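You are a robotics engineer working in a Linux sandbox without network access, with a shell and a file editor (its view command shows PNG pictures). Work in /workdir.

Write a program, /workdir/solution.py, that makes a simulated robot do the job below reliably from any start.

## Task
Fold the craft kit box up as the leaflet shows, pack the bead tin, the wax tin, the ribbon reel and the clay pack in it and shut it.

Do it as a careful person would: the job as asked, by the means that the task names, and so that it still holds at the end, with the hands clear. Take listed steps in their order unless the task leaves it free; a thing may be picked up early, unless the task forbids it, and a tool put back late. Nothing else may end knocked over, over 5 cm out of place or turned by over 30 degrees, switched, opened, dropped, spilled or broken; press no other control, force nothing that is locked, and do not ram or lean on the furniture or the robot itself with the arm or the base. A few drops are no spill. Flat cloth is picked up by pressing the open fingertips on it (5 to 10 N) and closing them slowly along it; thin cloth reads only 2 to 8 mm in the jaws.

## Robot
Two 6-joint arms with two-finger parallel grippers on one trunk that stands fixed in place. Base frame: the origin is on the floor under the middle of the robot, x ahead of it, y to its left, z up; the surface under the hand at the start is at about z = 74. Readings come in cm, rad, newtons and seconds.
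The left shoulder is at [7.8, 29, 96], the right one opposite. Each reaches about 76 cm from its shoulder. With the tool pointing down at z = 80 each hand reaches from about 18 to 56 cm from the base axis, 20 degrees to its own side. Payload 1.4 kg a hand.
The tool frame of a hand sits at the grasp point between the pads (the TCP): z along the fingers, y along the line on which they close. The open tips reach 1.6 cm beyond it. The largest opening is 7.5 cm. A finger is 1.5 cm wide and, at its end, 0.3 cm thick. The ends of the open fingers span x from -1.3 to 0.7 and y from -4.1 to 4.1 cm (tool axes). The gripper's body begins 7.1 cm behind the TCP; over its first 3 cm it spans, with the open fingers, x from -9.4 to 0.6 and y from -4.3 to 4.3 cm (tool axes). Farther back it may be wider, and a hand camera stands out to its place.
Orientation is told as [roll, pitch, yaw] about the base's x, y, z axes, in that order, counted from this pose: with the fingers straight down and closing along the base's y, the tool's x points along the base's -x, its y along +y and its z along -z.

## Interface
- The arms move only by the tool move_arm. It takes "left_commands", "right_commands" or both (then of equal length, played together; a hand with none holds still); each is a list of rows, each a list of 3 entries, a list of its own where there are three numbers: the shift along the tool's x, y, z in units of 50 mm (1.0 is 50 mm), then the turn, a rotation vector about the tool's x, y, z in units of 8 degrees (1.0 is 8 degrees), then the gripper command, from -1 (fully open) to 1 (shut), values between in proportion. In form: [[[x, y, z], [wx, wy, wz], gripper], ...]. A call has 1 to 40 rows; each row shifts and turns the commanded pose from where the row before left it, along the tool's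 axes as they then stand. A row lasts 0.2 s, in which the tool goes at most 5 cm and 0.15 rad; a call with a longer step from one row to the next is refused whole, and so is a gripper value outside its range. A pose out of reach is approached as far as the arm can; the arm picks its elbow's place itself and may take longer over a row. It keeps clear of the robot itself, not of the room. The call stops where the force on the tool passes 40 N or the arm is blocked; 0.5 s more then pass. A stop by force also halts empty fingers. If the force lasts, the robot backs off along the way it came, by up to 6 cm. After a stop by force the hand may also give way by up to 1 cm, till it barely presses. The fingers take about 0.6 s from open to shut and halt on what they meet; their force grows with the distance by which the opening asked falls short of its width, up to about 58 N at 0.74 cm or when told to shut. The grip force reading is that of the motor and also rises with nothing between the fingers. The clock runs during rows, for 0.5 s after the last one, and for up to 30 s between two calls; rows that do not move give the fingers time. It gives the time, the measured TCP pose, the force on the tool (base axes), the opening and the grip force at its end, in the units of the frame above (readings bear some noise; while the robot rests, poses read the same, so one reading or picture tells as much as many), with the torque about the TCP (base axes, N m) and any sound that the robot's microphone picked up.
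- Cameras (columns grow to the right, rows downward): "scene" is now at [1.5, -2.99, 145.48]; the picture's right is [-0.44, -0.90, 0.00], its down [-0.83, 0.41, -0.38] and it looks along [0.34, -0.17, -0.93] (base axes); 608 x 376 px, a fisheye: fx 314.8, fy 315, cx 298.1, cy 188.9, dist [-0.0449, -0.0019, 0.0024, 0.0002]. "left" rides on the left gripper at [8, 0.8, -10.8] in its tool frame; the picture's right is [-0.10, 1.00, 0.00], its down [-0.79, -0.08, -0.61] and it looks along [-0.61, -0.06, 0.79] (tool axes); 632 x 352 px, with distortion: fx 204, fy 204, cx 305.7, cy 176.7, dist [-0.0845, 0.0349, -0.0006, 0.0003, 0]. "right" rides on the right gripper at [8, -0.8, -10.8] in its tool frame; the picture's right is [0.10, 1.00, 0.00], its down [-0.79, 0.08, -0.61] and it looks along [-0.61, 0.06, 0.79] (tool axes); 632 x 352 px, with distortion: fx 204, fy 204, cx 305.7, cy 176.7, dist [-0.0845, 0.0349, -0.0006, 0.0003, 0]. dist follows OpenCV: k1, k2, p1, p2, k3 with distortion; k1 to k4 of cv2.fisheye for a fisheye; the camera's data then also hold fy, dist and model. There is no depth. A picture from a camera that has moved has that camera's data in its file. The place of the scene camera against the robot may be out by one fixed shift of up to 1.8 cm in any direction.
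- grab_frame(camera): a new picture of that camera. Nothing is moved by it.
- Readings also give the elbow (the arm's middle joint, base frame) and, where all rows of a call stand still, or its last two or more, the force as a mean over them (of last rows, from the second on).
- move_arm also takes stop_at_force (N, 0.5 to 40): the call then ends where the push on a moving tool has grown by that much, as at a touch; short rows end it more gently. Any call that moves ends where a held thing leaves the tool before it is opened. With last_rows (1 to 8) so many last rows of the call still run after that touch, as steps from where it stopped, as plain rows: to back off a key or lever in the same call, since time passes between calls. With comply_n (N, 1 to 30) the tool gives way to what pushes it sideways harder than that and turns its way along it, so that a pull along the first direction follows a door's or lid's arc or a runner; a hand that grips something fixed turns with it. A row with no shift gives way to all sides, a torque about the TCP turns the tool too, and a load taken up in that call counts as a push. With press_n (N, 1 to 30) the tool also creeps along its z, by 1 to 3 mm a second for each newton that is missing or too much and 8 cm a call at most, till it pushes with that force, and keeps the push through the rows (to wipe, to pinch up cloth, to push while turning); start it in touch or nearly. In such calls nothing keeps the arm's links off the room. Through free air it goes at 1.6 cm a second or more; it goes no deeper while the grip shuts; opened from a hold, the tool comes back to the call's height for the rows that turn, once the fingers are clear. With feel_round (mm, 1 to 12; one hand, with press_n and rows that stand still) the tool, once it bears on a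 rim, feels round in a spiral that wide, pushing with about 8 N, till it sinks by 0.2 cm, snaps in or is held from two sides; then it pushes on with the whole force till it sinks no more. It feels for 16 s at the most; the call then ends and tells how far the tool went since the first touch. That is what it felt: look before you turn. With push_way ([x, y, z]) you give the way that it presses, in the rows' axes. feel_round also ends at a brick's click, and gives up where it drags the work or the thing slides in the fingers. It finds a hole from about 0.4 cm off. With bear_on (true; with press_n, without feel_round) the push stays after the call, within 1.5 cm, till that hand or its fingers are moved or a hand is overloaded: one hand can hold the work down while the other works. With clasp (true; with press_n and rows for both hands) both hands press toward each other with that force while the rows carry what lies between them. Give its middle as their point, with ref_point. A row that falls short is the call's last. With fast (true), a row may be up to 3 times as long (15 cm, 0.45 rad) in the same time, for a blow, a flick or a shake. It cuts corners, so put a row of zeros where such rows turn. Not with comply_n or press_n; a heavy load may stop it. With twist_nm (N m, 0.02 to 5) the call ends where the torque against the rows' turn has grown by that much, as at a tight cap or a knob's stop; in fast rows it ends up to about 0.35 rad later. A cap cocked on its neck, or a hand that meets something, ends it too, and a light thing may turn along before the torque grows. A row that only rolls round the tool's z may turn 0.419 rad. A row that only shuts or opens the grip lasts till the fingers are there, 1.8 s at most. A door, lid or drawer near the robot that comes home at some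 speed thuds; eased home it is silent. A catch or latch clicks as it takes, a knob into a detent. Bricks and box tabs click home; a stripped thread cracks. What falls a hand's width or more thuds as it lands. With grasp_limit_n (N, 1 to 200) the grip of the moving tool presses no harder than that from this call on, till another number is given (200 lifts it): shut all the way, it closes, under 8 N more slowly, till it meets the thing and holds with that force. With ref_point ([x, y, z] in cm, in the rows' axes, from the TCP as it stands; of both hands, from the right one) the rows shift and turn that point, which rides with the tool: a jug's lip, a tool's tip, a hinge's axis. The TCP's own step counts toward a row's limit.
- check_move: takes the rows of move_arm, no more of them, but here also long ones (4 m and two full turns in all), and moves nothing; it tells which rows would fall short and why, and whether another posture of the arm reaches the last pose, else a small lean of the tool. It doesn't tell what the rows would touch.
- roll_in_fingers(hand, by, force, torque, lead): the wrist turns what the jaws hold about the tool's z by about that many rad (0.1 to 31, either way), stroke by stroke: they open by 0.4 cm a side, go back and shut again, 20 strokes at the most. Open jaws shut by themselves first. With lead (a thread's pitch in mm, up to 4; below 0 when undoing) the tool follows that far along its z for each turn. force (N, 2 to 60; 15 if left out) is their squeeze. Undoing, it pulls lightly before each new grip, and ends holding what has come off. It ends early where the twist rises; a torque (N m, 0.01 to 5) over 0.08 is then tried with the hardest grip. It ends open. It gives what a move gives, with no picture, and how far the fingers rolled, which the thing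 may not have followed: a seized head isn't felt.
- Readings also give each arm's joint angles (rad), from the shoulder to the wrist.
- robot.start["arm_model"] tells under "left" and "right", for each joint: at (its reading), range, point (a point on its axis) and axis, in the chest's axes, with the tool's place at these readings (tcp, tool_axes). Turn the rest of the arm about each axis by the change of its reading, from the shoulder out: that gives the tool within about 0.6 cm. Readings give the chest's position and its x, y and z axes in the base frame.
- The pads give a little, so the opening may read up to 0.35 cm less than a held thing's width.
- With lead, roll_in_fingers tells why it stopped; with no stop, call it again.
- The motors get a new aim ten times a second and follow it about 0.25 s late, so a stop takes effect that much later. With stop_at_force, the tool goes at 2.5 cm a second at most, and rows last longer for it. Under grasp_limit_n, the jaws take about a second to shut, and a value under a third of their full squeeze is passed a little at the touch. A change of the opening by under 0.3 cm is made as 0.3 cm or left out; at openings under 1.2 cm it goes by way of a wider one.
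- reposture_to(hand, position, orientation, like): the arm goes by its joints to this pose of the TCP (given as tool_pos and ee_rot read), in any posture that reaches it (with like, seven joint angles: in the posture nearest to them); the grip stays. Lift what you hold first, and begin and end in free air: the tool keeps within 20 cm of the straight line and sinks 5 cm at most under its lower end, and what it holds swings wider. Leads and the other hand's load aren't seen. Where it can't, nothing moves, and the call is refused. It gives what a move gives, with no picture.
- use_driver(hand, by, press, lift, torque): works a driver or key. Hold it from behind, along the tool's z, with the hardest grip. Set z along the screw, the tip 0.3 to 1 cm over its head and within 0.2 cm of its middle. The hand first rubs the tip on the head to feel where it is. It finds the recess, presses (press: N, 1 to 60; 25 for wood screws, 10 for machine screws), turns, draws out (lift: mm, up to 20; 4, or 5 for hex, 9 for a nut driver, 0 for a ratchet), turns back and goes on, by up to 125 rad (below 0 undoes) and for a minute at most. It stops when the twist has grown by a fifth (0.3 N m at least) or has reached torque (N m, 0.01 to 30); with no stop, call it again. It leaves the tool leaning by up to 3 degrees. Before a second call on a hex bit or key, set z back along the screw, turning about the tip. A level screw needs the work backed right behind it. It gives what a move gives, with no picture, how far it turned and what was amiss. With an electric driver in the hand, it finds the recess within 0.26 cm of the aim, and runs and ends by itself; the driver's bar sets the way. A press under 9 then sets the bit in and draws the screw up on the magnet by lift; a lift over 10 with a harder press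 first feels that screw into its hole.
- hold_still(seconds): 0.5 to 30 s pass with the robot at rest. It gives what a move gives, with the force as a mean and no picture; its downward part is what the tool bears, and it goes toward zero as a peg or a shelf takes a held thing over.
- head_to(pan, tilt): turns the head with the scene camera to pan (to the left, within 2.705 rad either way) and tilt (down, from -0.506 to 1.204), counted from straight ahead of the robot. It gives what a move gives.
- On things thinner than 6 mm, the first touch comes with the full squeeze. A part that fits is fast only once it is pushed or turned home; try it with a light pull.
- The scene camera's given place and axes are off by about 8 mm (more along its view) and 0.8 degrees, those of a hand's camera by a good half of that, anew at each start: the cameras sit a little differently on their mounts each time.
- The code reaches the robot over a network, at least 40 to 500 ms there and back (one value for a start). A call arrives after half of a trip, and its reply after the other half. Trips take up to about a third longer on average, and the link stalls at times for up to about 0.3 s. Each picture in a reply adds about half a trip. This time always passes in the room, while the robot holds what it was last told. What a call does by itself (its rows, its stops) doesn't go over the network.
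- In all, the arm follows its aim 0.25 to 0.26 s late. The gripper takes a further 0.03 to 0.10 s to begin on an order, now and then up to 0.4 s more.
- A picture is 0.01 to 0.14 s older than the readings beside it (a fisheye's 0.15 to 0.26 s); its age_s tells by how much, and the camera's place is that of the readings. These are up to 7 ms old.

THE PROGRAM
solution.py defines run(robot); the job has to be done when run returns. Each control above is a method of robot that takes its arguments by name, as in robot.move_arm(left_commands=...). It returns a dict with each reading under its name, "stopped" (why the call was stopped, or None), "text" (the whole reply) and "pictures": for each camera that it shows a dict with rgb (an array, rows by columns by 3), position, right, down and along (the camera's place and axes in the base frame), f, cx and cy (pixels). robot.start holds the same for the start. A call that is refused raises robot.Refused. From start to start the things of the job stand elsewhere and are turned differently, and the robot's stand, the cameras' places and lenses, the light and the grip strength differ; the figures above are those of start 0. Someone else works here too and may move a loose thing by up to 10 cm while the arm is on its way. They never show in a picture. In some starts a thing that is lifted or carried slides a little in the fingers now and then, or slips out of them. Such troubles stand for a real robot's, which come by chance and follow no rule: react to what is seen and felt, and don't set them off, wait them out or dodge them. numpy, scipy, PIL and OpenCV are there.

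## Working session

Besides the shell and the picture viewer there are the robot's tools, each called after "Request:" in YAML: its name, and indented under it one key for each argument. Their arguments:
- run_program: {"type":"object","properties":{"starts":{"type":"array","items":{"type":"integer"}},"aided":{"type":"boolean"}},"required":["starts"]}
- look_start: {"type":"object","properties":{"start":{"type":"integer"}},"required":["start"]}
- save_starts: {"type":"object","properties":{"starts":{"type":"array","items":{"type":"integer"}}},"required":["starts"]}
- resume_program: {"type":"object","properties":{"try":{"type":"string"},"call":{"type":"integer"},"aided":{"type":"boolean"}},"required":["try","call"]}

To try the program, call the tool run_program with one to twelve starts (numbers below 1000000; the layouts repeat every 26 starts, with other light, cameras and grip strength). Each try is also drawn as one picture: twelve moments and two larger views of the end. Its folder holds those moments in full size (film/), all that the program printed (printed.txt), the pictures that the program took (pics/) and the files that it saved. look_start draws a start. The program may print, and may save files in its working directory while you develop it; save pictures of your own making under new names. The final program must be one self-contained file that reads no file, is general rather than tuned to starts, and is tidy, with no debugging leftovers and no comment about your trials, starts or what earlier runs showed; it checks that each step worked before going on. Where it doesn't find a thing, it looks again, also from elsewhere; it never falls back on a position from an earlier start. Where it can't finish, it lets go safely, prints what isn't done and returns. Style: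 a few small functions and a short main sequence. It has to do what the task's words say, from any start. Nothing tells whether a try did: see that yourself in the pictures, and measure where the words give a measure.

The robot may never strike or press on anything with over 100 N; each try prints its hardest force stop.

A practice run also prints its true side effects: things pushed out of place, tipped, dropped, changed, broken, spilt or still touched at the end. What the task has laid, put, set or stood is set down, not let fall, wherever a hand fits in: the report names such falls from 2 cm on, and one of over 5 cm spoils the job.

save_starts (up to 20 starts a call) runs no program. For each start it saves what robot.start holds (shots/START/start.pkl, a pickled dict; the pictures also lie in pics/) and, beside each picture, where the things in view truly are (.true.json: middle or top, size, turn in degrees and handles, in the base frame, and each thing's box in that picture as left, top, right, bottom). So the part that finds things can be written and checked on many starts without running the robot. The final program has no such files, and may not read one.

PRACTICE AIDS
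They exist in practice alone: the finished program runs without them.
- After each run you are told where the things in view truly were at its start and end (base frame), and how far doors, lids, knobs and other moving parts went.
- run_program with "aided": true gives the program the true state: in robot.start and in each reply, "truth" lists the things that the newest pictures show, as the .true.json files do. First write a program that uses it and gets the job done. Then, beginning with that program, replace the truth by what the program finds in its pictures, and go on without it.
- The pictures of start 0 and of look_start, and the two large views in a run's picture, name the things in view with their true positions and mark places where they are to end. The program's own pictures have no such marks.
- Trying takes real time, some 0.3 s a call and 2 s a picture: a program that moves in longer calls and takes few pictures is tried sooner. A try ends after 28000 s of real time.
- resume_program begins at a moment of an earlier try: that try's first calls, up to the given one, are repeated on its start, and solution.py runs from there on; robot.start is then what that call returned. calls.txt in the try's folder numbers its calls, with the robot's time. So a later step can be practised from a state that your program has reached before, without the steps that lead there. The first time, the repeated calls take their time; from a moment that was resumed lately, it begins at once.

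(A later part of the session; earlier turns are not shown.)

```bash
cd /workdir; cat dev/p1_motion.py dev/p2_model.py
```

```text
"""Folds the craft kit box as its leaflet shows, packs the four supplies in it and shuts it."""
from collections import namedtuple
from itertools import product

import cv2
import numpy as np
from scipy.optimize import least_squares
from scipy.spatial import ConvexHull
from scipy.spatial.transform import Rotation

TABLE = 74.0
DOWN = np.diag([-1.0, 1.0, -1.0])
TIP = np.array([-0.3, 0.0, 1.6])
WRIST = np.array([-4.4, 0.0, -16.63])
UPPER, FORE, LINK, BEND = 26.4, 25.225, 7.4, 0.2402
LOW = np.array([-2.5, -1.5, 0.34, -1.53, 0.05, -2.05])
HIGH = np.array([2.5, 2.03, 3.0, 1.53, 3.09, 2.05])
STIFFNESS = np.array([80.0, 80, 80, 10, 10, 10])
PLAY = np.radians([0.25, 1.15, 0.95, 0.9, 0.6, 0.9])
MOUNT = 17.5, 88.0
OPEN = 7.5
Z = np.array([0.0, 0.0, 1.0])

# A point of the tool (off) is to be at a place (at), turned as R, with this opening, pushing with this force.
Way = namedtuple('Way', 'at R off width force')


class Failed(Exception):
    """A step could not be done."""


# ---------------------------------------------------------------- the arms

def vec(*a):
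    return np.array(a, float)


def unit(v):
    return v / (np.linalg.norm(v, axis=-1, keepdims=True) + 1e-9)


def turn(axis, degrees):
    """Rotation matrices about x (0), y (1) or z (2)."""
    a = np.radians(degrees)
    i, j = (axis + 1) % 3, (axis + 2) % 3
    R = np.zeros(np.shape(a) + (3, 3))
    R[..., axis, axis] = 1
    R[..., i, i] = R[..., j, j] = np.cos(a)
    R[..., j, i], R[..., i, j] = np.sin(a), -np.sin(a)
    return R


def apply(R, v):
    return np.einsum('...ij,...j->...i', R, v)


def inverse(side, p, R):
    """Joint angles for TCP poses; side is 1 for the left arm and -1 for the right one."""
    w = p + apply(R, WRIST) - vec(6, 30 * side, 96)
    heading = np.arctan2(w[..., 1], w[..., 0])
    M = turn(2, -np.degrees(heading)) @ R @ DOWN
    pitch = np.arctan2(M[..., 0, 2], M[..., 2, 2])
    r = np.hypot(w[..., 0], w[..., 1]) - 2 + LINK * np.sin(pitch)
    z = w[..., 2] + LINK * np.cos(pitch)
    c = (r * r + z * z - UPPER ** 2 - FORE ** 2) / (2 * UPPER * FORE)
    elbow = np.arccos(np.clip(c, -1, 1))
    q2 = np.arctan2(r, z) - np.arctan2(FORE * np.sin(elbow), UPPER + FORE * np.cos(elbow))
    q3 = elbow + BEND - np.maximum(c - 1, 0)
    return np.stack([-side * heading, q2, q3, np.pi + pitch - q2 - q3,
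                     np.pi / 2 - side * np.arcsin(np.clip(M[..., 1, 2], -1, 1)),
                     side * np.arctan2(M[..., 1, 0], M[..., 1, 1])], -1)


def forward(side, q):
    """TCP place and axes, and a point and the axis of each joint."""
    d = np.degrees(q)
    H = turn(2, -side * d[..., 0])
    A = H @ turn(1, d[..., 1])
    B = A @ turn(1, d[..., 2] - np.degrees(BEND))
    C = H @ turn(1, d[..., 1:4].sum(-1) - 180)
    R = C @ turn(0, side * (d[..., 4] - 90)) @ turn(2, side * d[..., 5]) @ DOWN
    shoulder = vec(6, 30 * side, 96) + 2 * H[..., 0]
    elbow = shoulder + UPPER * A[..., 2]
    knuckle = elbow + FORE * B[..., 2]
    wrist = knuckle - LINK * C[..., 2]
    points = np.stack([shoulder - 2 * H[..., 0], shoulder, elbow, knuckle, wrist, wrist], -2)
    axes = np.stack([-side * H[..., 2], H[..., 1], H[..., 1], H[..., 1], side * C[..., 0], -side * R[..., 2]], -2)
    return wrist - apply(R, WRIST), R, points, axes


def loaded(side, at, R, off, force):
    """Joint angles of a pose, and the angles to aim at so that the soft arm pushes with a force there."""
    q = inverse(side, at - apply(R, off), R)
    _, _, points, axes = forward(side, q)
    torque = np.einsum('...ij,...j->...i', np.cross(axes, (at[..., None, :] - points) / 100), force)
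    return q, q + torque / STIFFNESS


def slack(q):
    """How far the joints are from their ends, in rad."""
    return np.minimum(q - LOW, HIGH - q).min(-1)


def between(a, b, step, n=1):
    """Ways from a to b, a row apart."""
    spin = Rotation.from_matrix(a.R.T @ b.R).as_rotvec()
    span = max(np.linalg.norm(b.at - a.at), np.linalg.norm(spin) * 14, np.linalg.norm(b.force - a.force) / 4)
    n = max(n, int(np.ceil(span / step)))
    mix = lambda x, y, t: x + (y - x) * t
    return [Way(mix(a.at, b.at, t), a.R @ Rotation.from_rotvec(spin * t).as_matrix(), mix(a.off, b.off, t),
                a.width if b.width is None else mix(a.width, b.width, t), mix(a.force, b.force, t)) for t in np.arange(1, n + 1) / n]


class Arm:
    """Turns wanted poses into rows, making up for the softness, the friction and the errors of the joints."""

    def __init__(self, rig, name):
        self.rig, self.name, self.side = rig, name, 1 if name == 'left' else -1
        self.offsets, self.shift = np.zeros(6), np.zeros(3)
        self.adopt(self.width())

    def read(self, what):
        return np.array(self.rig.reply[f'{self.name}_{what}'], float)

    def width(self):
        return float(self.read('gripper_width'))

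    def reading(self):
        return self.read('tool_pos'), Rotation.from_euler('xyz', self.read('ee_rot')).as_matrix() @ DOWN

    def joints(self):
        return inverse(self.side, *self.reading()) + self.offsets

    def pose(self):
        p, R = forward(self.side, self.joints())[:2]
        return p + self.shift, R

    def point(self, off=TIP):
        p, R = self.pose()
        return p + R @ off

    def solve(self, way):
        return inverse(self.side, way.at - self.shift - way.R @ way.off, way.R)

    def adopt(self, width):
        """Takes the pose that the arm has for the one that is wanted."""
        self.aim, self.q, self.play = self.reading(), self.joints(), np.zeros(6)
        self.way = Way(self.point(), self.pose()[1], TIP, width, np.zeros(3))

    def anchor(self):
        """Makes the commanded pose a known one again."""
        self.adopt(self.way.width)
        p, R = self.aim
        self.rig.call('reposture_to', hand=self.name, position=p.tolist(),
                      orientation=Rotation.from_matrix(R @ DOWN).as_euler('xyz').tolist())

    def here(self, goal):
        """The present way, told for the same point of the tool as the goal."""
        return self.way._replace(at=self.way.at + self.way.R @ (goal.off - self.way.off), off=goal.off)

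    def rows(self, goal, step, n=1):
        rows = []
        for way in between(self.here(goal), goal, step, n):
            q, aim = loaded(self.side, way.at - self.shift, way.R, way.off, way.force)
            self.play = np.clip(self.play + (q - self.q) / 0.008, -1, 1)
            self.q, self.way = q, way
            rows += self.reach(*forward(self.side, np.clip(aim + PLAY * self.play - self.offsets, LOW, HIGH))[:2], way.width)
        return rows

    def reach(self, p, R, width):
        p0, R0 = self.aim
        spin = Rotation.from_matrix(R0.T @ R).as_rotvec()
        n = int(max(np.linalg.norm(p - p0) / 4.9, np.linalg.norm(spin) / 0.147)) + 1
        self.aim = p, R
        return [[((R0 @ Rotation.from_rotvec(spin * i / n).as_matrix()).T @ (p - p0) / n / 5).tolist(),
                 (spin / n / np.radians(8)).tolist(), float(np.clip(1 - 2 * width / OPEN, -1, 1))] for i in range(n)]

    def go(self, *ways, **options):
        return self.rig.play({self: ways}, **options)

    def grip(self, width, limit=200, still=1):
        return self.go(self.way._replace(width=width), step=9, still=still, grasp_limit_n=limit)


class Rig:
    def __init__(self, robot):
        self.robot, self.reply = robot, robot.start
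        self.arms = self.left, self.right = Arm(self, 'left'), Arm(self, 'right')

    def call(self, control, **arguments):
        self.reply = getattr(self.robot, control)(**arguments)
        return self.reply

    def other(self, arm):
        return self.right if arm is self.left else self.left

    def play(self, moves, step=1.0, still=0, **options):
        """Plays the arms' lists of ways side by side, way for way; tells whether they ran to their end."""
        rows = {arm: [] for arm in moves}
        rest = lambda part, n: [[[0, 0, 0], [0, 0, 0], part[-1][2]]] * n
        for ways in zip(*moves.values()):
            n = max(len(between(arm.here(way), way, step)) for arm, way in zip(moves, ways))
            for arm, way in zip(moves, ways):
                rows[arm] += arm.rows(way, step, n)
            length = max(map(len, rows.values()))
            for part in rows.values():
                part += rest(part, length - len(part))
        for i in range(0, length + still, 40):
            commands = {arm.name + '_commands': (part + rest(part, still))[i:i + 40] for arm, part in rows.items()}
            if self.call('move_arm', **commands, **options)['stopped']:
                for arm in moves:
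                    arm.anchor()
                return False
        return True

    def picture(self, camera):
        return self.robot.grab_frame(camera=camera)['pictures'][camera]


# ---------------------------------------------------------------- the box

CARD = 0.3


def across(points):
    """A panel that is the same on both sides of the blank's middle line."""
    return points + [(u, -v) for u, v in reversed(points)]


# The flat blank: u runs from the front to the lid, v to the left. Each panel: parent, point and axis of its crease, outline.
PANELS = {
    'base': (None, None, None, across([(-7.65, 8.65), (7.65, 8.65)])),
    'front': ('base', (-7.65, 0), (0, 1), across([(-12.45, 8.75), (-7.65, 8.75)])),
    'top': ('front', (-12.45, 0), (0, 1), across([(-13.14, 8.4), (-12.45, 8.4)])),
    'inner': ('top', (-13.14, 0), (0, 1), across([(-17.7, 8.35), (-13.14, 8.35)])),
    'back': ('base', (7.65, 0), (0, -1), across([(7.65, 8.6), (12.45, 8.6)])),
    'lid': ('back', (12.45, 0), (0, -1), across([(12.45, 8.2), (26.75, 8.2)])),
    'tuck': ('lid', (26.75, 0), (0, -1), across([(26.75, 7.5), (30.8, 6.5)])),
}
for s, name in ((1, 'left'), (-1, 'right')):
    for part, parent, point, axis, outline in (
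            ('side', 'base', (0, 8.65), (s, 0), [(-7.32, 8.65), (7.32, 8.65), (7.32, 13.45), (-7.32, 13.45)]),
            ('front ear', name + ' side', (-7.32, 0), (0, 1), [(-7.32, 8.9), (-7.32, 13.35), (-12.2, 13.35), (-13.15, 12.4), (-13.15, 8.9)]),
            ('back ear', name + ' side', (7.32, 0), (0, -1), [(7.32, 8.9), (7.32, 13.35), (11.8, 13.35), (12.7, 12.4), (12.7, 8.9)]),
            ('wing', 'lid', (0, 8.2), (s, 0), [(12.8, 8.2), (14.5, 10.3), (16, 11.5), (17.8, 12.1), (25.1, 12.1), (26.2, 8.2)])):
        PANELS[f'{name} {part}'] = (parent, (point[0], s * point[1]), axis, [(u, s * v) for u, v in outline])


def edge_points():
    """Points along the edges of the flat panels, with the edge's direction and the panel's number."""
    rows = []
    for n, (_, _, _, outline) in enumerate(PANELS.values()):
        corners = np.pad(outline, ((0, 0), (0, 1)))
        for a, b in zip(corners, np.roll(corners, -1, 0)):
            count = max(int(np.linalg.norm(b - a) / 0.55), 1)
            rows += [(*(a + (b - a) * (i + 0.5) / count), *unit(b - a), n) for i in range(count)]
    rows = np.array(rows)
    return rows[:, :3], rows[:, 3:6], rows[:, 6].astype(int)


def lineage(panel):
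    return [panel] + lineage(PANELS[panel][0]) if panel else []


WALLS = [panel for panel in PANELS if panel != 'base']
EDGES = edge_points()
MIDDLES = np.array([[*np.mean(outline, 0), 0] for _, _, _, outline in PANELS.values()])
HINGES = np.array([[(*(point or (0, 0)), 0), (*(axis or (0, 0)), 0)] for _, point, axis, _ in PANELS.values()])
MOVED_BY = np.array([[hinge in lineage(panel) for hinge in PANELS] for panel in PANELS])


class Box:
    """Where the box is and how far each crease is folded, in degrees."""

    def __init__(self, x, y, yaw, angles=(), tilt=0.0):
        self.x, self.y, self.yaw, self.tilt = x, y, yaw, tilt
        self.R = turn(2, yaw) @ turn(1, tilt)
        self.origin = vec(x, y, TABLE) + (turn(2, yaw) - self.R) @ vec(7.65, 0, 0)
        self.angles = {**dict.fromkeys(PANELS, 0.0), **dict(angles)}

    def folded(self, **angles):
        return Box(self.x, self.y, self.yaw, {**self.angles, **{k.replace('_', ' '): a for k, a in angles.items()}}, self.tilt)

    def tilted(self, degrees):
        """The box tipped about its back crease; the front rises with the angle."""
        return Box(self.x, self.y, self.yaw, self.angles, degrees)

    def moved(self, x=0.0, y=0.0, yaw=0.0):
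        return Box(x, y, yaw, self.angles, self.tilt)

    def changed(self, by):
        return Box(*(getattr(self, k) + by.get(k, 0) for k in ('x', 'y', 'yaw')),
                   {k: a + by.get(k, 0) for k, a in self.angles.items()}, self.tilt + by.get('tilt', 0))

    def frame(self, panel):
        """Turn and shift that take a panel from the flat blank to its place, in the box's axes."""
        parent, point, axis, _ = PANELS[panel]
        if parent is None:
            return np.eye(3), vec(0, 0, CARD / 2)
        R, t = self.frame(parent)
        fold, point = turn(int(axis[0] == 0), sum(axis) * self.angles[panel]), vec(*point, 0)
        return R @ fold, t + R @ (point - fold @ point)

    def on(self, panel, u, v, w=0.0):
        R, t = self.frame(panel)
        return R @ vec(u, v, w) + t

    def world(self, p):
        return self.origin + np.asarray(p) @ self.R.T

    def local(self, p):
        return (p - self.origin) @ self.R

    def frames(self):
        """The turns and shifts of all panels in the base frame."""
        R, t = zip(*map(self.frame, PANELS))
        return self.R @ np.array(R), self.world(t)

    def rim(self):
        """Points along the edges of all panels, in the base frame."""
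        R, t = self.frames()
        points, _, panel = (part[::4] for part in EDGES)
        return apply(R[panel], points) + t[panel]

    def distance(self, points, panels=PANELS):
        """How far points are from the nearest of these panels."""
        points, least = self.local(points), np.inf
        for panel in panels:
            R, t = self.frame(panel)
            outline = np.pad(PANELS[panel][3], ((0, 0), (0, 1)))
            p = (points - t) @ R
            least = np.minimum(least, np.linalg.norm(p - np.clip(p, outline.min(0), outline.max(0)), axis=-1))
        return least - CARD / 2

    def way(self, at, R, width=None, force=(0, 0, 0), off=TIP):
        """A way given in the box's axes."""
        return Way(self.world(at), self.R @ R @ DOWN, off, width, self.R @ vec(*force))


def finger(width, side):
    """The end of one finger in the tool's frame."""
    return TIP + vec(0, side * width / 2, 0)


# Balls that fill the hand, in the tool's frame: x, y, z, radius, and the way that the ball goes as the jaws open.
HAND = np.array([(x, y, -7, 1.9, 0) for x in (-7.5, -4.4, -1.3) for y in (-2.5, 0, 2.5)]
                + [(-4.4, 0, z, 3.2, 0) for z in (-11, -14, -17)] + [(x, 0, -12, r, 0) for x, r in ((1, 1.6), (4, 1.8), (8.7, 2.9))]
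                + [(x, s * r, z, r, s) for s in (-1, 1) for x, z, r in (
                    (-0.2, 0.9, 0.4), (-0.2, -1, 0.55), (-1.9, -1, 0.55), (-0.5, -3.3, 1), (-3.4, -3.3, 1), (-1, -5, 1.4), (-5.5, -5, 1.4))])
RADII = np.concatenate([HAND[:, 3], np.full(5, 4.0)])


def hand_balls(p, R, width):
    local = HAND[:, :3] + np.multiply.outer(width, HAND[:, 4:] * (0, 0.5, 0))
    return p[..., None, :] + local @ np.swapaxes(R, -1, -2)


def arm_balls(side, q, width):
    """The middles of the balls that fill the hand, the wrist and the forearm at these joint angles."""
    p, R, joints, _ = forward(side, q)
    elbow, knuckle, wrist = (joints[..., i:i + 1, :] for i in (2, 3, 4))
    return np.concatenate([hand_balls(p, R, width), (wrist + knuckle) / 2] + [knuckle + (elbow - knuckle) * t for t in (0, 0.2, 0.4, 0.6)], -2)


def apart(a, b):
    """The least distance between the balls of two arms."""
    return (np.linalg.norm(a[..., :, None, :] - b[..., None, :, :], axis=-1) - RADII[:, None] - RADII).min()
```

```bash
cd /workdir; cat dev/p3_vision.py
```

```text
# ---------------------------------------------------------------- seeing

FINGER_ENDS = np.array([[0.68, -3.93, 1.6], [0.68, 3.93, 1.6]])
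UNKNOWNS = ['x', 'y', 'yaw', 'tilt', *PANELS]
CAMERAS = {name: slice(len(UNKNOWNS) + 9 * i, len(UNKNOWNS) + 9 * i + 9) for i, name in enumerate(('scene', 'left', 'right'))}


class View:
    """A picture, the axes about which its camera may be turned amiss, and the balls of the arms that hide things in it."""

    def __init__(self, camera, picture, pivots, axes, balls):
        self.camera, self.picture, self.pivots, self.turns, self.balls = camera, picture, pivots, axes, balls
        self.rgb = picture['rgb'].astype(np.float32)
        logs = np.log(cv2.GaussianBlur(self.rgb, (0, 0), 0.7) + 25)
        pink = logs[..., 0] + logs[..., 2] - 2 * logs[..., 1]
        black, white = (cv2.morphologyEx(mask.astype(np.uint8), cv2.MORPH_OPEN, np.ones((4, 4)))
                        for mask in ((self.rgb.max(-1) < 75) & (pink < 0.15), self.rgb.min(-1) > 249))
        known = (1 - cv2.dilate(black, np.ones((5, 5)))) * (1 - cv2.erode(white, np.ones((5, 5))))
        self.maps = np.dstack([np.clip(pink, -0.2, 0.4), logs.mean(-1), known]).astype(np.float32)
        self.correct(np.zeros(9))

    def correct(self, error):
        """Sets the camera's pose from its errors: six turns in degrees and a shift."""
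        self.eye, self.axes = self.picture['position'], np.array([self.picture[k] for k in ('right', 'down', 'along')]).T
        for pivot, R in zip(self.pivots[::-1], Rotation.from_rotvec(self.turns * np.radians(error[:6, None])).as_matrix()[::-1]):
            self.eye, self.axes = pivot + R @ (self.eye - pivot), R @ self.axes
        self.eye = self.eye + error[6:]
        return self

    def pixels(self, points):
        x, y, z = np.moveaxis((points - self.eye) @ self.axes, -1, 0)
        r, k = np.hypot(x, y) + 1e-9, self.picture['dist']
        if self.picture['model'] == 'radial':
            a = np.minimum(r / np.maximum(z, 1e-3), 3)
            bent = a * (1 + a * a * (k[0] + a * a * k[1]))
        else:
            a = np.arctan2(r, z)
            bent = a * np.polyval([*k[::-1], 1], a * a)
        return np.stack([self.picture['f'] * bent * x / r + self.picture['cx'], self.picture['fy'] * bent * y / r + self.picture['cy']], -1)

    def sample(self, points, maps):
        return cv2.remap(maps, self.pixels(points).astype(np.float32), None, cv2.INTER_LINEAR)

    def clear(self, points):
        """Which points neither an arm nor the arms' mount hides."""
        rays, far = unit(points - self.eye), np.linalg.norm(points - self.eye, axis=-1)
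        ahead = np.clip(rays @ (self.balls - self.eye).T, 0, far[:, None])
        gaps = np.linalg.norm(self.eye + ahead[..., None] * rays[:, None] - self.balls, axis=-1)
        radii = np.tile(RADII, 2) + 0.4
        behind = self.eye[0] + rays[:, 0] * (MOUNT[1] - self.eye[2]) / np.minimum(rays[:, 2], -1e-3) < MOUNT[0]
        return (gaps > radii)[:, np.linalg.norm(self.balls - self.eye, axis=-1) > 7.5].all(1) & ~(behind & (self.eye[2] > MOUNT[1]))

    def unhidden(self, *things):
        """1 in the pixels that show neither an arm nor one of these sets of points."""
        mask = np.ones(self.rgb.shape[:2], np.float32)
        sizes = self.picture['f'] * (np.tile(RADII, 2) + 1.2) / np.linalg.norm(self.balls - self.eye, axis=-1)
        for (x, y), size in zip(self.pixels(self.balls).astype(int).tolist(), sizes):
            if size < 65:
                cv2.circle(mask, (x, y), int(size), 0, -1)
        for points in things:
            cv2.fillConvexPoly(mask, cv2.convexHull(self.pixels(points).astype(np.int32)), 0)
        return mask

    def pinkness(self):
        """Above 0 on the card, below 0 on bright things of other colours, 0 where the picture tells nothing."""
        pink, _, known = np.moveaxis(self.maps, -1, 0)
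        return np.tanh((pink - float(np.median(pink[known > 0])) - 0.1) / 0.1) * known


def finger_ends(view, p, R):
    """The pixels of the ends of the open fingers, where both stand out against a bright ground."""
    found = []
    for x, y in np.round(view.pixels(p + FINGER_ENDS @ R.T)).astype(int):
        patch = cv2.resize(view.rgb[y - 22:y + 30, x - 24:x + 24, 0], None, fx=4, fy=4, interpolation=cv2.INTER_CUBIC)
        dark, bright = np.percentile(patch[-30:], 10), np.percentile(patch[:100], 30)
        _, labels, stats, _ = cv2.connectedComponentsWithStats((patch < 0.55 * dark + 0.45 * bright).astype(np.uint8))
        if bright < dark + 40 or len(stats) < 2:
            return None
        rows, columns = np.nonzero(labels == 1 + stats[1:, 4].argmax())
        top = rows < rows.min() + 8
        if rows.min() < 16 or np.ptp(columns[top]) > 32:
            return None
        found.append(vec(x - 24, y - 22) + (vec(columns[top].mean(), rows.min()) - 1.5) / 4)
    return np.array(found)


def locate(layers, inside, outside, ranges, steps):
    """The x, y and yaw within the ranges at which a pattern stands out most, and by how much.

    layers are (view, map) pairs; the maps are to be high at the points inside and low at those outside."""
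    points = np.vstack([inside, outside])
    weights = np.concatenate([np.full(len(inside), 1 / len(inside)), np.full(len(outside), -1 / len(outside))])

    def score(poses):
        placed = points @ turn(2, -poses[:, 2]) + np.pad(poses[:, None, :2], ((0, 0), (0, 0), (0, 1)))
        return sum(view.sample(placed, image) for view, image in layers) @ weights

    poses = np.array(list(product(*(np.arange(low, high + 1e-6, step) for (low, high), step in zip(ranges, steps)))))
    around = np.array(list(product((-1, 0, 1), repeat=3))) * np.multiply(steps, np.ptp(ranges, axis=1) > 0)
    for shrink in (2, 4, 8, 16, 32):
        scores = np.concatenate([score(part) for part in np.array_split(poses, len(poses) // 2000 + 1)])
        best = poses[np.argsort(-scores)[:12]]
        poses = np.unique((best[:, None] + around / shrink).reshape(-1, 3), axis=0)
    return best[0], scores.max()


def first_hits(frames, eye, rays):
    """The panel that each ray meets first (or -1), and how far off."""
    depth = np.full((len(PANELS), len(rays)), np.inf)
    for n, (R, t, (_, _, _, outline)) in enumerate(zip(*frames, PANELS.values())):
        start, way = (eye - t) @ R, rays @ R
        far = (np.sign(start[2]) * CARD / 2 - start[2]) / (way[:, 2] + 1e-9)
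        corners = np.array(outline)
        edges, to = np.roll(corners, -1, 0) - corners, (start[:2] + far[:, None] * way[:, :2])[:, None] - corners
        sides = edges[:, 0] * to[..., 1] - edges[:, 1] * to[..., 0]
        depth[n] = np.where(((sides > 0).all(1) | (sides < 0).all(1)) & (far > 0), far, np.inf)
    return np.where(np.isfinite(depth.min(0)), depth.argmin(0), -1), depth.min(0)


def seen_edges(frames, view):
    """The edge points in view: place, a pixel's step out of the panel, panel, and whether the background lies beyond."""
    points, along, panel = EDGES
    R, t = frames[0][panel], frames[1][panel]
    normal = R[..., 2] * np.sign(np.sum((view.eye - t) * R[..., 2], -1))[:, None]
    outward = apply(R, points - MIDDLES[panel])
    points = apply(R, points) + t + normal * CARD / 2
    ray, far = unit(points - view.eye), np.linalg.norm(points - view.eye, axis=-1)
    out = unit(np.cross(ray, apply(R, along)))
    out *= np.sign(np.sum(out * outward, -1))[:, None]
    inner, _ = first_hits(frames, view.eye, unit(points - 0.06 * out - view.eye))
    outer, beyond = first_hits(frames, view.eye, unit(points + 0.45 * out - view.eye))
    flush = (np.abs(np.sum(frames[0][outer][..., 2] * normal, -1)) > 0.93) & (beyond < far + 1.2)
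    keep = (inner == panel) & ((outer < 0) | ~flush & (beyond > far - 0.6)) & view.clear(points)
    return points[keep], out[keep] * far[keep, None] / view.picture['f'], panel[keep], outer[keep] < 0


def edge_offsets(view, points, out, rim, scale):
    """How many pixels farther out the picture shows each edge, how sure and how sharp that is, and whether it can tell."""
    reach = int(2 * scale.max()) + 1
    offsets = np.arange(-reach - 1, reach + 2.0)
    pink, light, known = np.moveaxis(view.sample(points[:, None] + out[:, None] * offsets[:, None], view.maps), -1, 0)
    usual = np.interp(light[:, 1:-1], (5.25, 5.55), (0.2, 0.08))
    fade, shade = np.tanh(np.maximum(pink[:, :-2] - pink[:, 2:], 0) / usual), np.abs(light[:, :-2] - light[:, 2:])
    strength = np.where(rim[:, None], fade, 0.5 * np.tanh(fade + 3 * shade))
    known, offsets = known[:, :-2] * known[:, 2:], offsets[1:-1]
    weights = strength ** 2 * known * np.exp(-0.5 * (offsets / scale[:, None]) ** 2)
    total = weights.sum(1) + 1e-6
    miss = weights @ offsets / total
    return miss, total / (total + 0.1), np.sum(weights * (offsets - miss[:, None]) ** 2, 1) / total, known[:, reach]


Fit = namedtuple('Fit', 'support share box errors doubt')


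def fit(start, errors, doubt, view):
    """Moves the box, its creases and the camera onto the picture's edges, each as far as the doubt about it allows."""
    box, change, prior, own = start, np.zeros(len(doubt)), np.linalg.inv(doubt), CAMERAS[view.camera]
    for narrowing in (1.6, 1.6, 1.1, 0.8, 0.55, 0.4, 0.28, 0.2, 0.12, 0.06, 0):
        R, t = frames = box.frames()
        points, out, panel, rim = seen_edges(frames, view.correct((errors + change)[own]))
        if len(points) < 10:
            return Fit(-np.inf, 0, start, errors, doubt)
        pull = out / np.sum(out ** 2, -1)[:, None]
        spin = lambda axis, about: np.radians(np.sum(np.cross(axis, points[:, None] - about) * pull[:, None], -1))
        J = np.zeros((len(points), len(doubt)))
        J[:, :len(UNKNOWNS)] = np.hstack([pull[:, :2], spin(Z, vec(box.x, box.y, 0)), spin(box.R[:, 1], box.world(vec(7.65, 0, 0))),
                                          spin(apply(R, HINGES[:, 1]), apply(R, HINGES[:, 0]) + t) * MOVED_BY[panel]])
        J[:, own] = -np.hstack([spin(view.turns, view.pivots), pull])
        scale = np.clip(narrowing * np.sqrt(np.sum(J @ doubt * J, 1)), 1.5, 24)
        miss, sure, blur, known = edge_offsets(view, points, out, rim, scale)
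        weight = trust = sure * np.where(rim, 1, np.clip((10 - scale) / 6, 0, 1)) / (2 + blur + 0.3 * scale ** 2) / 2
        for _ in range(3):
            H = J.T @ (J * weight[:, None]) + prior
            step = np.linalg.solve(H, J.T @ (weight * miss) - prior @ change)
            weight = trust / (1 + ((miss - J @ step) / (0.5 * scale + 0.5)) ** 2)
        change += step
        box = start.changed(dict(zip(UNKNOWNS, change)))
    support = known @ (sure - 0.45) - 0.5 * change @ prior @ change
    return Fit(support, known @ (sure > 0.5) / max(known.sum(), 30), box, errors + change, np.linalg.inv(H))


class Sight:
    """What is believed of the box and of the errors of the arms and the cameras, with the doubt about it all."""

    def __init__(self, rig):
        self.rig, self.box, self.fingers = rig, Box(0, 0, 0), {'left': [], 'right': []}
        joints = [0.8, 1.1, 1.1, 1.8, 1.6, 3, 0.3, 0.3, 0.3]
        self.doubt = np.diag(np.square([0.1] * len(UNKNOWNS) + [0.8, 0.8, 0.8, 0.01, 0.01, 0.01, 1, 1, 1] + joints * 2))
        self.errors = np.zeros(len(self.doubt))

    def view(self, camera):
        picture = self.rig.picture(camera)
        balls = np.vstack([arm_balls(arm.side, arm.joints(), arm.width()) + arm.shift for arm in self.rig.arms])
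        if camera == 'scene':
            view = View(camera, picture, np.tile(picture['position'], (6, 1)), np.tile(np.eye(3), (2, 1)), balls)
        else:
            arm = getattr(self.rig, camera)
            view = View(camera, picture, *forward(arm.side, inverse(arm.side, *arm.reading()))[2:], balls)
            self.remount(view, arm)
        return view.correct(self.errors[CAMERAS[camera]])

    def remount(self, view, arm):
        """Shifts a hand camera on its mount so that it sees the fingers' ends where they are."""
        (p, R), seen = arm.reading(), self.fingers[arm.name]
        ends = finger_ends(view, p, R) if arm.width() > OPEN - 0.06 else None
        if ends is not None:
            seen.append(ends)
        if seen:
            shift = least_squares(lambda m: (view.pixels(p + (FINGER_ENDS - m) @ R.T) - np.median(seen, 0)).ravel(), np.zeros(3)).x
            view.picture = {**view.picture, 'position': view.picture['position'] + R @ shift}

    def expect(self, box, place=0.0, **doubts):
        """Takes this for the box, with more doubt about its place (cm) and the named angles (degrees)."""
        doubts = {'x': place, 'y': place, 'yaw': 4 * place, **{k.replace('_', ' '): d for k, d in doubts.items()}}
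        self.box, self.doubt = box, self.doubt + np.diag(np.square([doubts.get(name, 0) for name in UNKNOWNS] + [0] * 27))

    def update(self, view, guesses=({},), least=0.55):
        """Fits the box to a view, trying each guess at its angles; tells whether it was seen."""
        drift = np.zeros(len(self.doubt))
        drift[CAMERAS[view.camera]] = (view.camera != 'scene') * vec(0.03, 0.03, 0.03, 0.2, 0.2, 0.2, 0.12, 0.12, 0.12)
        doubt = self.doubt + np.diag(drift ** 2)
        self.fit = max((fit(self.box.folded(**guess), self.errors, doubt, view) for guess in guesses), key=lambda f: f.support)
        if self.fit.share < least:
            return False
        self.box, self.errors, self.doubt = self.fit[2:]
        for arm in self.rig.arms:
            error = self.errors[CAMERAS[arm.name]]
            arm.offsets, arm.shift = np.radians(error[:6]), error[6:]
        view.correct(self.errors[CAMERAS[view.camera]])
        return True

    def search(self, view):
        """Looks for the box, folded as it is believed to be, all over the table."""
        shape = self.box.moved()
        points, out, _, rim = seen_edges(shape.frames(), Overhead(view.picture))
        points, out = points[rim][::4], unit(out[rim][::4])
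        (x, y, yaw), _ = locate([(view, view.pinkness())], np.vstack([points - 1.2 * out, points - 3.5 * out]), points + 1.5 * out,
                                [(18, 62), (-10, 38), (-120, 130)], (2, 2, 10))
        self.expect(shape.moved(x, y, yaw), place=1)
        return self.update(view)


class Overhead:
    """A view from far above."""

    def __init__(self, picture):
        self.eye, self.picture, self.clear = vec(0, 0, 900), picture, lambda points: True
```

```bash
cd /workdir; cat dev/p4_planning.py dev/p5_1flaps.py
```

```text
# ---------------------------------------------------------------- the room and the planner

def square(half, z):
    return np.array([(s * half, t * half, z) for s, t in ((1, 1), (1, -1), (-1, -1), (-1, 1))])


def put(place, points):
    return points @ turn(2, place[2]).T + vec(*place[:2], 0)


def within(place, points):
    return (points - vec(*place[:2], TABLE)) @ turn(2, place[2])


def find_tray(view):
    """The tray is a dark square with the bright table all round it."""
    ring = lambda half: np.array([a + (b - a) * t for a, b in zip(square(half, TABLE + 0.5), np.roll(square(half, TABLE + 0.5), 1, 0))
                                  for t in np.arange(0, 1, 0.2)])
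    light = view.maps[..., 1]
    dark = np.clip(float(np.percentile(light, 70)) - 0.25 - light, -0.25, 0.25) * view.unhidden()
    place, contrast = locate([(view, dark)], ring(9.3), ring(11.7), [(25, 75), (-42, 20), (0, 89)], (1.5, 1.5, 9))
    return place if contrast > 0.22 else None


def find_leaflet(views, blank):
    """The leaflet leans back and bears rows of pink drawings."""
    face = lambda spots: np.array([(0.45 * up - 9.65, left, TABLE + 0.89 * up) for left, up in spots])
    drawings = [*product((-15.6, -5.2, 5.2, 15.6), (14.5, 23)), *product((-12, -9, 9, 12), (4, 7))]
    paper = [*product((-20.3, -10.4, 0, 10.4, 20.3), (14.5, 23)), *product((-19, -4, 0, 4, 19), (3, 8)), *product((-15.6, -5.2, 5.2, 15.6), (10.2, 19))]
    layers = [(view, np.maximum(view.pinkness(), -0.5) * view.unhidden(blank.rim())) for view in views]
    place, contrast = locate(layers, face(drawings), face(paper), [(5, 70), (40, 75), (-40, 90)], (2, 2, 5))
    return place if contrast > 0.3 else None


class Room:
    """What the hands and the box have to keep clear of, and the part of the table that is sure to be there."""

    def __init__(self, tray, leaflet, blank):
        self.tray, self.leaflet = tray, leaflet
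        corners = put(tray, square(10.5, 0))
        known = np.vstack([corners, put(leaflet, square(1, 0) * (9.6, 21, 0)), blank.world(square(11, 0))])
        hull = ConvexHull(np.vstack([known, known + turn(2, leaflet[2]) @ vec(20, 0, 0)])[:, :2])
        self.table, self.wall = hull.equations, min(corners[:, 1].min() - 3, -39)

    def clearance(self, points, tray=True):
        """How far points are from where they must not be."""
        x, y, z = np.moveaxis(points, -1, 0)
        mount = np.hypot(np.maximum(x - MOUNT[0], 0), np.maximum(np.abs(z - MOUNT[1] + 2) - 2, 0)) - 3
        a, b, c = np.moveaxis(within(self.leaflet, points), -1, 0)
        leaflet = np.max([0.89 * (-9.65 - a) + 0.45 * c, a - 11, np.abs(b) - 21, c - 26.5], 0) - 2.5
        a, b, c = np.moveaxis(np.abs(within(self.tray, points)), -1, 0)
        supplies = np.max([a - 10.5, b - 10.5, c - 2.2], 0) - 1
        return np.min([mount, leaflet, y - self.wall] + [supplies] * tray, 0)

    def strain(self, rim):
        """How badly a box with this rim is placed: too near to something, or far over the table's edge."""
        beyond = (rim[..., :2] @ self.table[:, :2].T + self.table[:, 2]).max(-1)
        return np.maximum(-self.clearance(rim).min(-1), 0) + np.maximum(np.where(rim[..., 2] < TABLE + 1, beyond, 0).max(-1) - 7, 0)


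def carried(way, box, goal):
    return way._replace(at=goal.world(box.local(way.at)), R=goal.R @ box.R.T @ way.R, force=goal.R @ box.R.T @ way.force)


class Plan(namedtuple('Plan', 'cost arm ways notes balls')):
    """One hand's ways for a box at the origin."""

    def at(self, box):
        return [carried(way, Box(0, 0, 0), Box(box.x, box.y, box.yaw)) for way in self.ways]


class Moves:
    """The alternatives for one hand's part in a step: (cost, ways, notes) for a box at the origin."""

    def __init__(self, options, avoid=None, tray=True):
        costs, self.ways, self.notes = zip(*options)
        self.at, self.R, self.off, self.width, self.force = (np.array([[way[i] for way in ways] for ways in self.ways]) for i in range(5))
        balls = hand_balls(self.at - apply(self.R, self.off), self.R, self.width)
        low = (balls[..., 2] - HAND[:, 3] - TABLE)[..., HAND[:, 3] > 0.9].min((1, 2))
        self.costs, self.tray = costs + 15 * np.maximum(1.5 - low, 0), tray
        if avoid:
            self.costs += 30 * np.maximum(0.5 - (avoid(balls) - HAND[:, 3]).min((1, 2)), 0)

    def plans(self, arm, boxes, room, count=6):
        """The best few for an arm, given its joints' ranges and the room, if the box is at any of these places."""
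        R, shift = turn(2, [box.yaw for box in boxes])[:, None, None], np.array([(box.x, box.y, 0) for box in boxes])[:, None, None]
        q, aim = loaded(arm.side, apply(R, self.at) + shift, R @ self.R, self.off, apply(R, self.force))
        spare = np.minimum(slack(q), slack(aim)).min((0, 2))
        costs = self.costs + 300 * np.maximum(0.2 - spare, 0) + 1000 * (spare < 0.03)
        likely = np.argsort(costs)[:8 * count]
        balls = arm_balls(arm.side, q[:, likely], self.width[likely])
        costs = costs[likely] + 20 * np.maximum((RADII - room.clearance(balls, self.tray)).max((0, 2, 3)), 0)
        return [Plan(costs[i], arm, self.ways[likely[i]], self.notes[likely[i]], balls[-1, i]) for i in np.argsort(costs)[:count]]

    def best(self, arms, boxes, room):
        return min((self.plans(arm, boxes, room)[0] for arm in arms), key=lambda plan: plan.cost)


def share_out(rig, room, box, parts):
    """The cheapest plans for one hand's part, or for two hands' parts side by side, and their cost."""
    ranked = [[plan for arm in rig.arms for plan in part.plans(arm, [box], room)] for part in parts]
    best = np.inf, None
    for plans in sorted(product(*ranked), key=lambda plans: sum(plan.cost for plan in plans)):
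        cost = sum(plan.cost for plan in plans)
        if cost < best[0] and len({plan.arm for plan in plans}) == len(plans):
            if len(plans) == 2:
                cost += 15 * max(3.5 - apart(plans[0].balls[-1], plans[1].balls), 0)
            best = min(best, (cost, plans), key=lambda option: option[0])
    return best


def blend(a, b, t):
    return a.moved(a.x + (b.x - a.x) * t, a.y + (b.y - a.y) * t, a.yaw + (b.yaw - a.yaw) * t)


def places(room, box, shapes=()):
    """Places to which the box could be slid, cheapest first; shapes are what it is to be folded into there."""
    grid = np.array(list(product(np.arange(19, 56, 3.0), np.arange(-3, 31, 3.0), box.yaw + np.arange(-60, 61, 10))))
    now = vec(box.x, box.y, box.yaw)
    costs = 6 + np.linalg.norm((grid - now) * (0.25, 0.25, 0.1), axis=1)
    for t, shape in [(0.3, box), (0.6, box), (1, box)] + [(1, shape) for shape in shapes]:
        there = now + (grid - now) * t
        strain = room.strain(shape.moved().rim()[::2] @ turn(2, -there[:, 2]) + np.pad(there[:, None, :2], ((0, 0), (0, 0), (0, 1))))
        costs += 20 * np.maximum(strain - (t < 1) * room.strain(box.rim()), 0)
    return [(costs[i], box.moved(*grid[i])) for i in np.argsort(costs) if costs[i] < 40]


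def pose(pitch=0, roll=0, yaw=0, heading=0):
    """The turn of a tool that points down, is spun by yaw, then rolled and pitched forward along a heading."""
    return turn(2, heading) @ turn(1, -pitch) @ turn(0, roll) @ turn(2, yaw)


def lifted(way, z):
    return way._replace(at=vec(*way.at[:2], max(way.at[2], TABLE + z)), force=np.zeros(3))


def handles(box, packed=False):
    """Ways to get hold of the box in order to slide it: pressing on its floor or its flat lid, or pinching a side."""
    options, flat = [], box.tilted(0).folded(back=0, lid=0)
    spots = [-2.5, 2.5] * (box.tilt < 5 and not packed) + [20] * (abs(box.angles['back'] - box.tilt) < 4)
    for u, heading, pitch in product(spots, range(-180, 180, 20), (0, 15, 30)):
        ways = [flat.way(vec(u, 0, z), pose(pitch, heading=heading), 6, (0, 0, -push)) for z, push in ((8, 0), (1.2, 0), (0.3, 9))]
        options.append((pitch / 10, ways, None))
    for s, u, flip, pitch in product((1, -1) * packed, (-2, 2), (0, 180), range(-30, 31, 15)):
        ways = [flat.way(vec(u, 8.65 * s, z), pose(pitch, yaw=flip), width) for z, width in ((8, 3), (2.7, 3), (2.7, 0))]
        options.append((abs(pitch) / 10, ways, None))
    return Moves(options, None if packed else lambda balls: box.distance(balls[:, :2], WALLS))


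class Job:
    """The robot with what it knows of the box and the room."""

    def __init__(self, robot):
        self.rig = Rig(robot)
        self.sight, self.room, self.packed = Sight(self.rig), None, False

    @property
    def box(self):
        return self.sight.box

    def survey(self):
        """Finds the blank, the tray and the leaflet."""
        views = [self.sight.view('left')]
        for pan, out in ((0.15, 28), (0.3, 22), (0.0, 31)):
            for arm in self.rig.arms:
                arm.anchor()
                arm.go(lifted(arm.way, 20), Way(vec(29, out * arm.side, TABLE + 24), DOWN, TIP, OPEN, np.zeros(3)), step=3)
            self.rig.call('head_to', pan=pan, tilt=1.1)
            scene = self.sight.view('scene')
            views.append(self.sight.view('left'))
            if self.sight.search(scene) and (tray := find_tray(scene)) is not None:
                self.sight.update(views[-1])
                views = [view.correct(self.sight.errors[CAMERAS[view.camera]]) for view in views + [scene]]
                if (leaflet := find_leaflet(views, self.box)) is not None:
                    self.room = Room(tray, leaflet, self.box)
                    return
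        raise Failed('the blank, the tray or the leaflet was not found')

    def look(self, *arms, guesses=({},), scene=True):
        """Brings the belief up to date; where no camera finds the box as expected, looks for it all over the table."""
        seen = False
        for camera in ['scene'] * scene + [arm.name for arm in arms]:
            seen |= self.sight.update(self.sight.view(camera), guesses if not seen else ({},))
        if not seen and not self.sight.search(self.sight.view('scene')):
            raise Failed('the box is not seen as it should be')

    def travel(self, arm, goal, step=4.5):
        """Takes a hand to a way by its joints, as low over the box and the room as is safe."""
        other = self.rig.other(arm)
        fixed = arm_balls(other.side, other.joints(), other.width())

        def route(z, back):
            stops = [arm.here(goal), lifted(arm.here(goal), z), lifted(goal, z), goal]
            if back:
                stops.insert(2, goal._replace(at=vec(30, 20 * arm.side, TABLE + z), R=pose(10, heading=-20 * arm.side) @ DOWN))
            q = np.array([arm.solve(way) for way in stops])
            return np.vstack([np.linspace(a, b, int(np.abs(b - a).max() / 0.1) + 2)[1:] for a, b in zip(q, q[1:])])

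        def risk(q):
            balls = arm_balls(arm.side, q, max(goal.width, arm.way.width)) + arm.shift
            near = np.maximum(RADII - np.minimum(self.room.clearance(balls), self.box.distance(balls) - 1.2), 0).max(1)
            return near.sum() + max(3 - apart(balls, fixed), 0) * 5 + 100 * np.maximum(0.02 - slack(q), 0).sum() + 0.03 * len(q)

        q = min((route(z, back) for z in (0, 9, 13, 18, 24) for back in (False, True)[:1 + (z > 9)]), key=risk)
        p, R = forward(arm.side, q)[:2]
        arm.go(*(goal._replace(at=p[i] + arm.shift + R[i] @ goal.off, R=R[i]) for i in range(len(q))), step=step)

    def park(self, arm):
        if np.linalg.norm(arm.way.at - (home := vec(29, 28 * arm.side, TABLE + 24))) > 2:
            self.travel(arm, Way(home, DOWN, TIP, arm.way.width, np.zeros(3)))

    def approach(self, plan, alone=True):
        """Brings a hand to its plan's first way and looks at the box from there; gives the ways for where the box is."""
        if alone:
            self.park(self.rig.other(plan.arm))
        for _ in range(3):
            before = self.box
            self.travel(plan.arm, plan.at(before)[0])
            self.sight.expect(before, place=0.15)
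            self.look(plan.arm, scene=False)
            if np.abs(self.box.rim() - before.rim()).max() < 2.5:
                break
        return plan.at(self.box)

    def slide(self, plan, goal):
        arm, ways = plan.arm, self.approach(plan)
        start = self.box
        arm.go(*ways, step=1.5, grasp_limit_n=30)
        drag = 0.3 * np.linalg.norm(ways[-1].force) * unit(goal.origin - start.origin)
        held = ways[-1]._replace(force=ways[-1].force + drag)
        arm.go(*(carried(held._replace(force=start.R @ blend(start, goal, t).R.T @ held.force), start, blend(start, goal, t))
                 for t in np.linspace(0, 1, 7)), step=1.3)
        arm.go(*(carried(way, start, goal) for way in ways[::-1]), step=1.5)
        self.sight.expect(goal, place=1.5)
        self.look(arm)

    def arrange(self, *parts, shapes=()):
        """Slides the box to where these parts of a step are done best, if that is worth while; gives their plans."""
        for attempt in range(4):
            box, grips, move = self.box, handles(self.box.moved(), self.packed), None
            least, plans = share_out(self.rig, self.room, box, parts)
            least += 20 * max([self.room.strain(shape.moved(box.x, box.y, box.yaw).rim()) for shape in shapes], default=0)
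            now, floor = least, sum(part.costs.min() for part in parts)
            for cost, goal in places(self.room, box, shapes) if least > floor + 8 + 6 * attempt and attempt < 3 else ():
                if cost + floor > least:
                    break
                cost += share_out(self.rig, self.room, goal, parts)[0]
                if cost < least:
                    grip = grips.best(self.rig.arms, [box, blend(box, goal, 0.5), goal], self.room)
                    if cost + grip.cost / 2 < least:
                        least, move = cost + grip.cost / 2, (grip, goal)
            if not move:
                break
            self.slide(*move)
        if now > 150:
            raise Failed('no place was found where the hands can reach the box')
        return plans


# ---------------------------------------------------------------- flaps: the sides, the lid's wings and its tuck

# The middle of each flap's crease, the heading from there to its free edge, and its length.
FLAPS = {'left side': ((0, 8.65), 90, 4.8), 'right side': ((0, -8.65), -90, 4.8),
         'left wing': ((21.3, 8.2), 90, 3.9), 'right wing': ((21.3, -8.2), -90, 3.9), 'tuck': ((26.75, 0), 0, 4.05)}


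class Pincer:
    """Open jaws across a crease: the inner finger pins the card, the outer one works the flap."""

    def __init__(self, box, flap, shift, flip, slant):
        (u, v), heading, self.length = FLAPS[flap]
        self.box, self.flip, self.slant, self.axes = box.tilted(0), flip, slant, turn(2, heading)
        self.crease = vec(u, v, 0) + shift * self.axes[:, 1]

    def way(self, behind, z, tilt, width, press=0.0, pull=0.0):
        """The inner finger is so far behind the crease, and the hand is tilted so that the outer finger rises."""
        R = self.axes @ turn(1, -tilt) @ turn(2, 90 * self.flip) @ turn(1, -self.slant)
        return self.box.way(self.crease + self.axes @ vec(-behind, 0, z), R, width, self.axes @ vec(-pull, 0, -press), finger(width, self.flip))

    def behind(self, arm):
        return (self.crease - self.box.local(arm.point(finger(arm.width(), self.flip)))) @ self.axes[:, 0]


def pincers(box, flap):
    options = []
    for notes in product((0, -2, 2), (1, -1), range(-10, 31, 10)):
        way, near = Pincer(box, flap, *notes).way, 6.5 - FLAPS[flap][2]
        ways = [way(near, 7, -2, OPEN), way(near, 0.3, -2, OPEN, 30), way(near, 0.3, 40, 6, 30), way(4.8, 0.3, 38, 2, 30)]
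        options.append((abs(notes[0]) + abs(notes[2] - 5) * 0.3, ways, notes))
    return Moves(options)


def catch(arm, pincer, angle, press=30, squeeze=18, top=40, gap=1.0, pull=4):
    """Squeezes the edge of a low flap towards its crease and tilts the hand, so that the flap comes up with it."""
    way, length, a = pincer.way, pincer.length, np.radians(angle)
    behind = min(OPEN - gap - length * np.cos(a), length + 0.3)
    arm.go(way(behind, 7, -2.3, OPEN), way(behind, 1.3, -2.3, OPEN), way(behind, 0.3, -2.3, OPEN, press), step=1.3, grasp_limit_n=200)
    arm.go(arm.way._replace(width=OPEN - gap - 1.6), step=9, still=3, grasp_limit_n=squeeze)
    behind, reach, ways = pincer.behind(arm), np.clip(arm.width() - length * np.cos(a), 0.5, 5), []
    for tilt in np.linspace(0, top, 5)[1:]:
        t = np.radians(tilt)
        width = reach * np.cos(t) + np.sqrt(max(length ** 2 - (length * np.sin(a) + reach * np.sin(t)) ** 2, 0))
        ways.append(way(behind, 0.3, tilt, width, press, pull)._replace(width=max(width - 1.2, 0)))
    arm.go(*ways, step=0.5)
    arm.go(way(behind, 0.3, 35, 1.8, press, pull)._replace(width=0), step=0.6, still=3)
    release(arm, pincer, behind, press / 2)


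def overfold(arm, pincer, flat):
    """Folds a standing flap far over, since it springs back by two fifths."""
    way, behind, press = pincer.way, 4.9, 20 if flat else 28
    arm.go(way(behind, 7.5, 15, OPEN), way(behind, 1.3, 15, OPEN), way(behind, 0.3, 16, OPEN, press), step=1.3, grasp_limit_n=200 if flat else 18)
    if flat:
        level = way(behind, 0.3, 0, 2.5, press)
        arm.go(way(behind, 0.3, 28, 5.5, press), way(behind, 0.3, 28, 3.6, press), way(behind, 0.3, 20, 2.6, press),
               level._replace(at=level.at + level.R @ (TIP - level.off), off=TIP), way(behind, 0.3, 25, 2.6, 0.7 * press), step=0.5)
    else:
        arm.go(way(behind, 0.3, 35, 5, press), way(behind, 0.3, 35, 2.5, press)._replace(width=0), step=0.6, still=3)
    release(arm, pincer, behind, 0.7 * press)


def release(arm, pincer, behind, press):
    """Lets a flap spring back slowly; let go at once, it would swing past its rest."""
    way = pincer.way
    arm.go(way(behind, 0.3, 28, max(arm.width(), 2.6), press), step=1.5, grasp_limit_n=200)
    arm.go(way(behind, 0.3, 28, 4.6, press), way(behind, 0.3, 22, 6, press), way(behind, 0.3, 20, OPEN, press), step=0.3)
    arm.go(way(behind, 1, 20, OPEN), way(behind, 8, 5, OPEN), step=2)


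def raise_flap(job, flap, least):
    """Folds a flap up till it stays at this angle."""
    presses = 0
    for _ in range(12):
        angle = job.box.angles[flap]
        if angle >= least - 3 * presses:
            return
        plan, = job.arrange(pincers(job.box.moved(), flap))
        job.approach(plan)
        pincer = Pincer(job.box, flap, *plan.notes)
        if angle < 45:
            catch(plan.arm, pincer, max(angle, 0))
        else:
            overfold(plan.arm, pincer, 'wing' in flap)
            presses += 1
        job.sight.expect(job.box, place=0.5, **{flap: 9})
        job.look(plan.arm, guesses=[{flap: a} for a in range(0, 100, 15)])
    raise Failed(f'the {flap} does not stay up')
```

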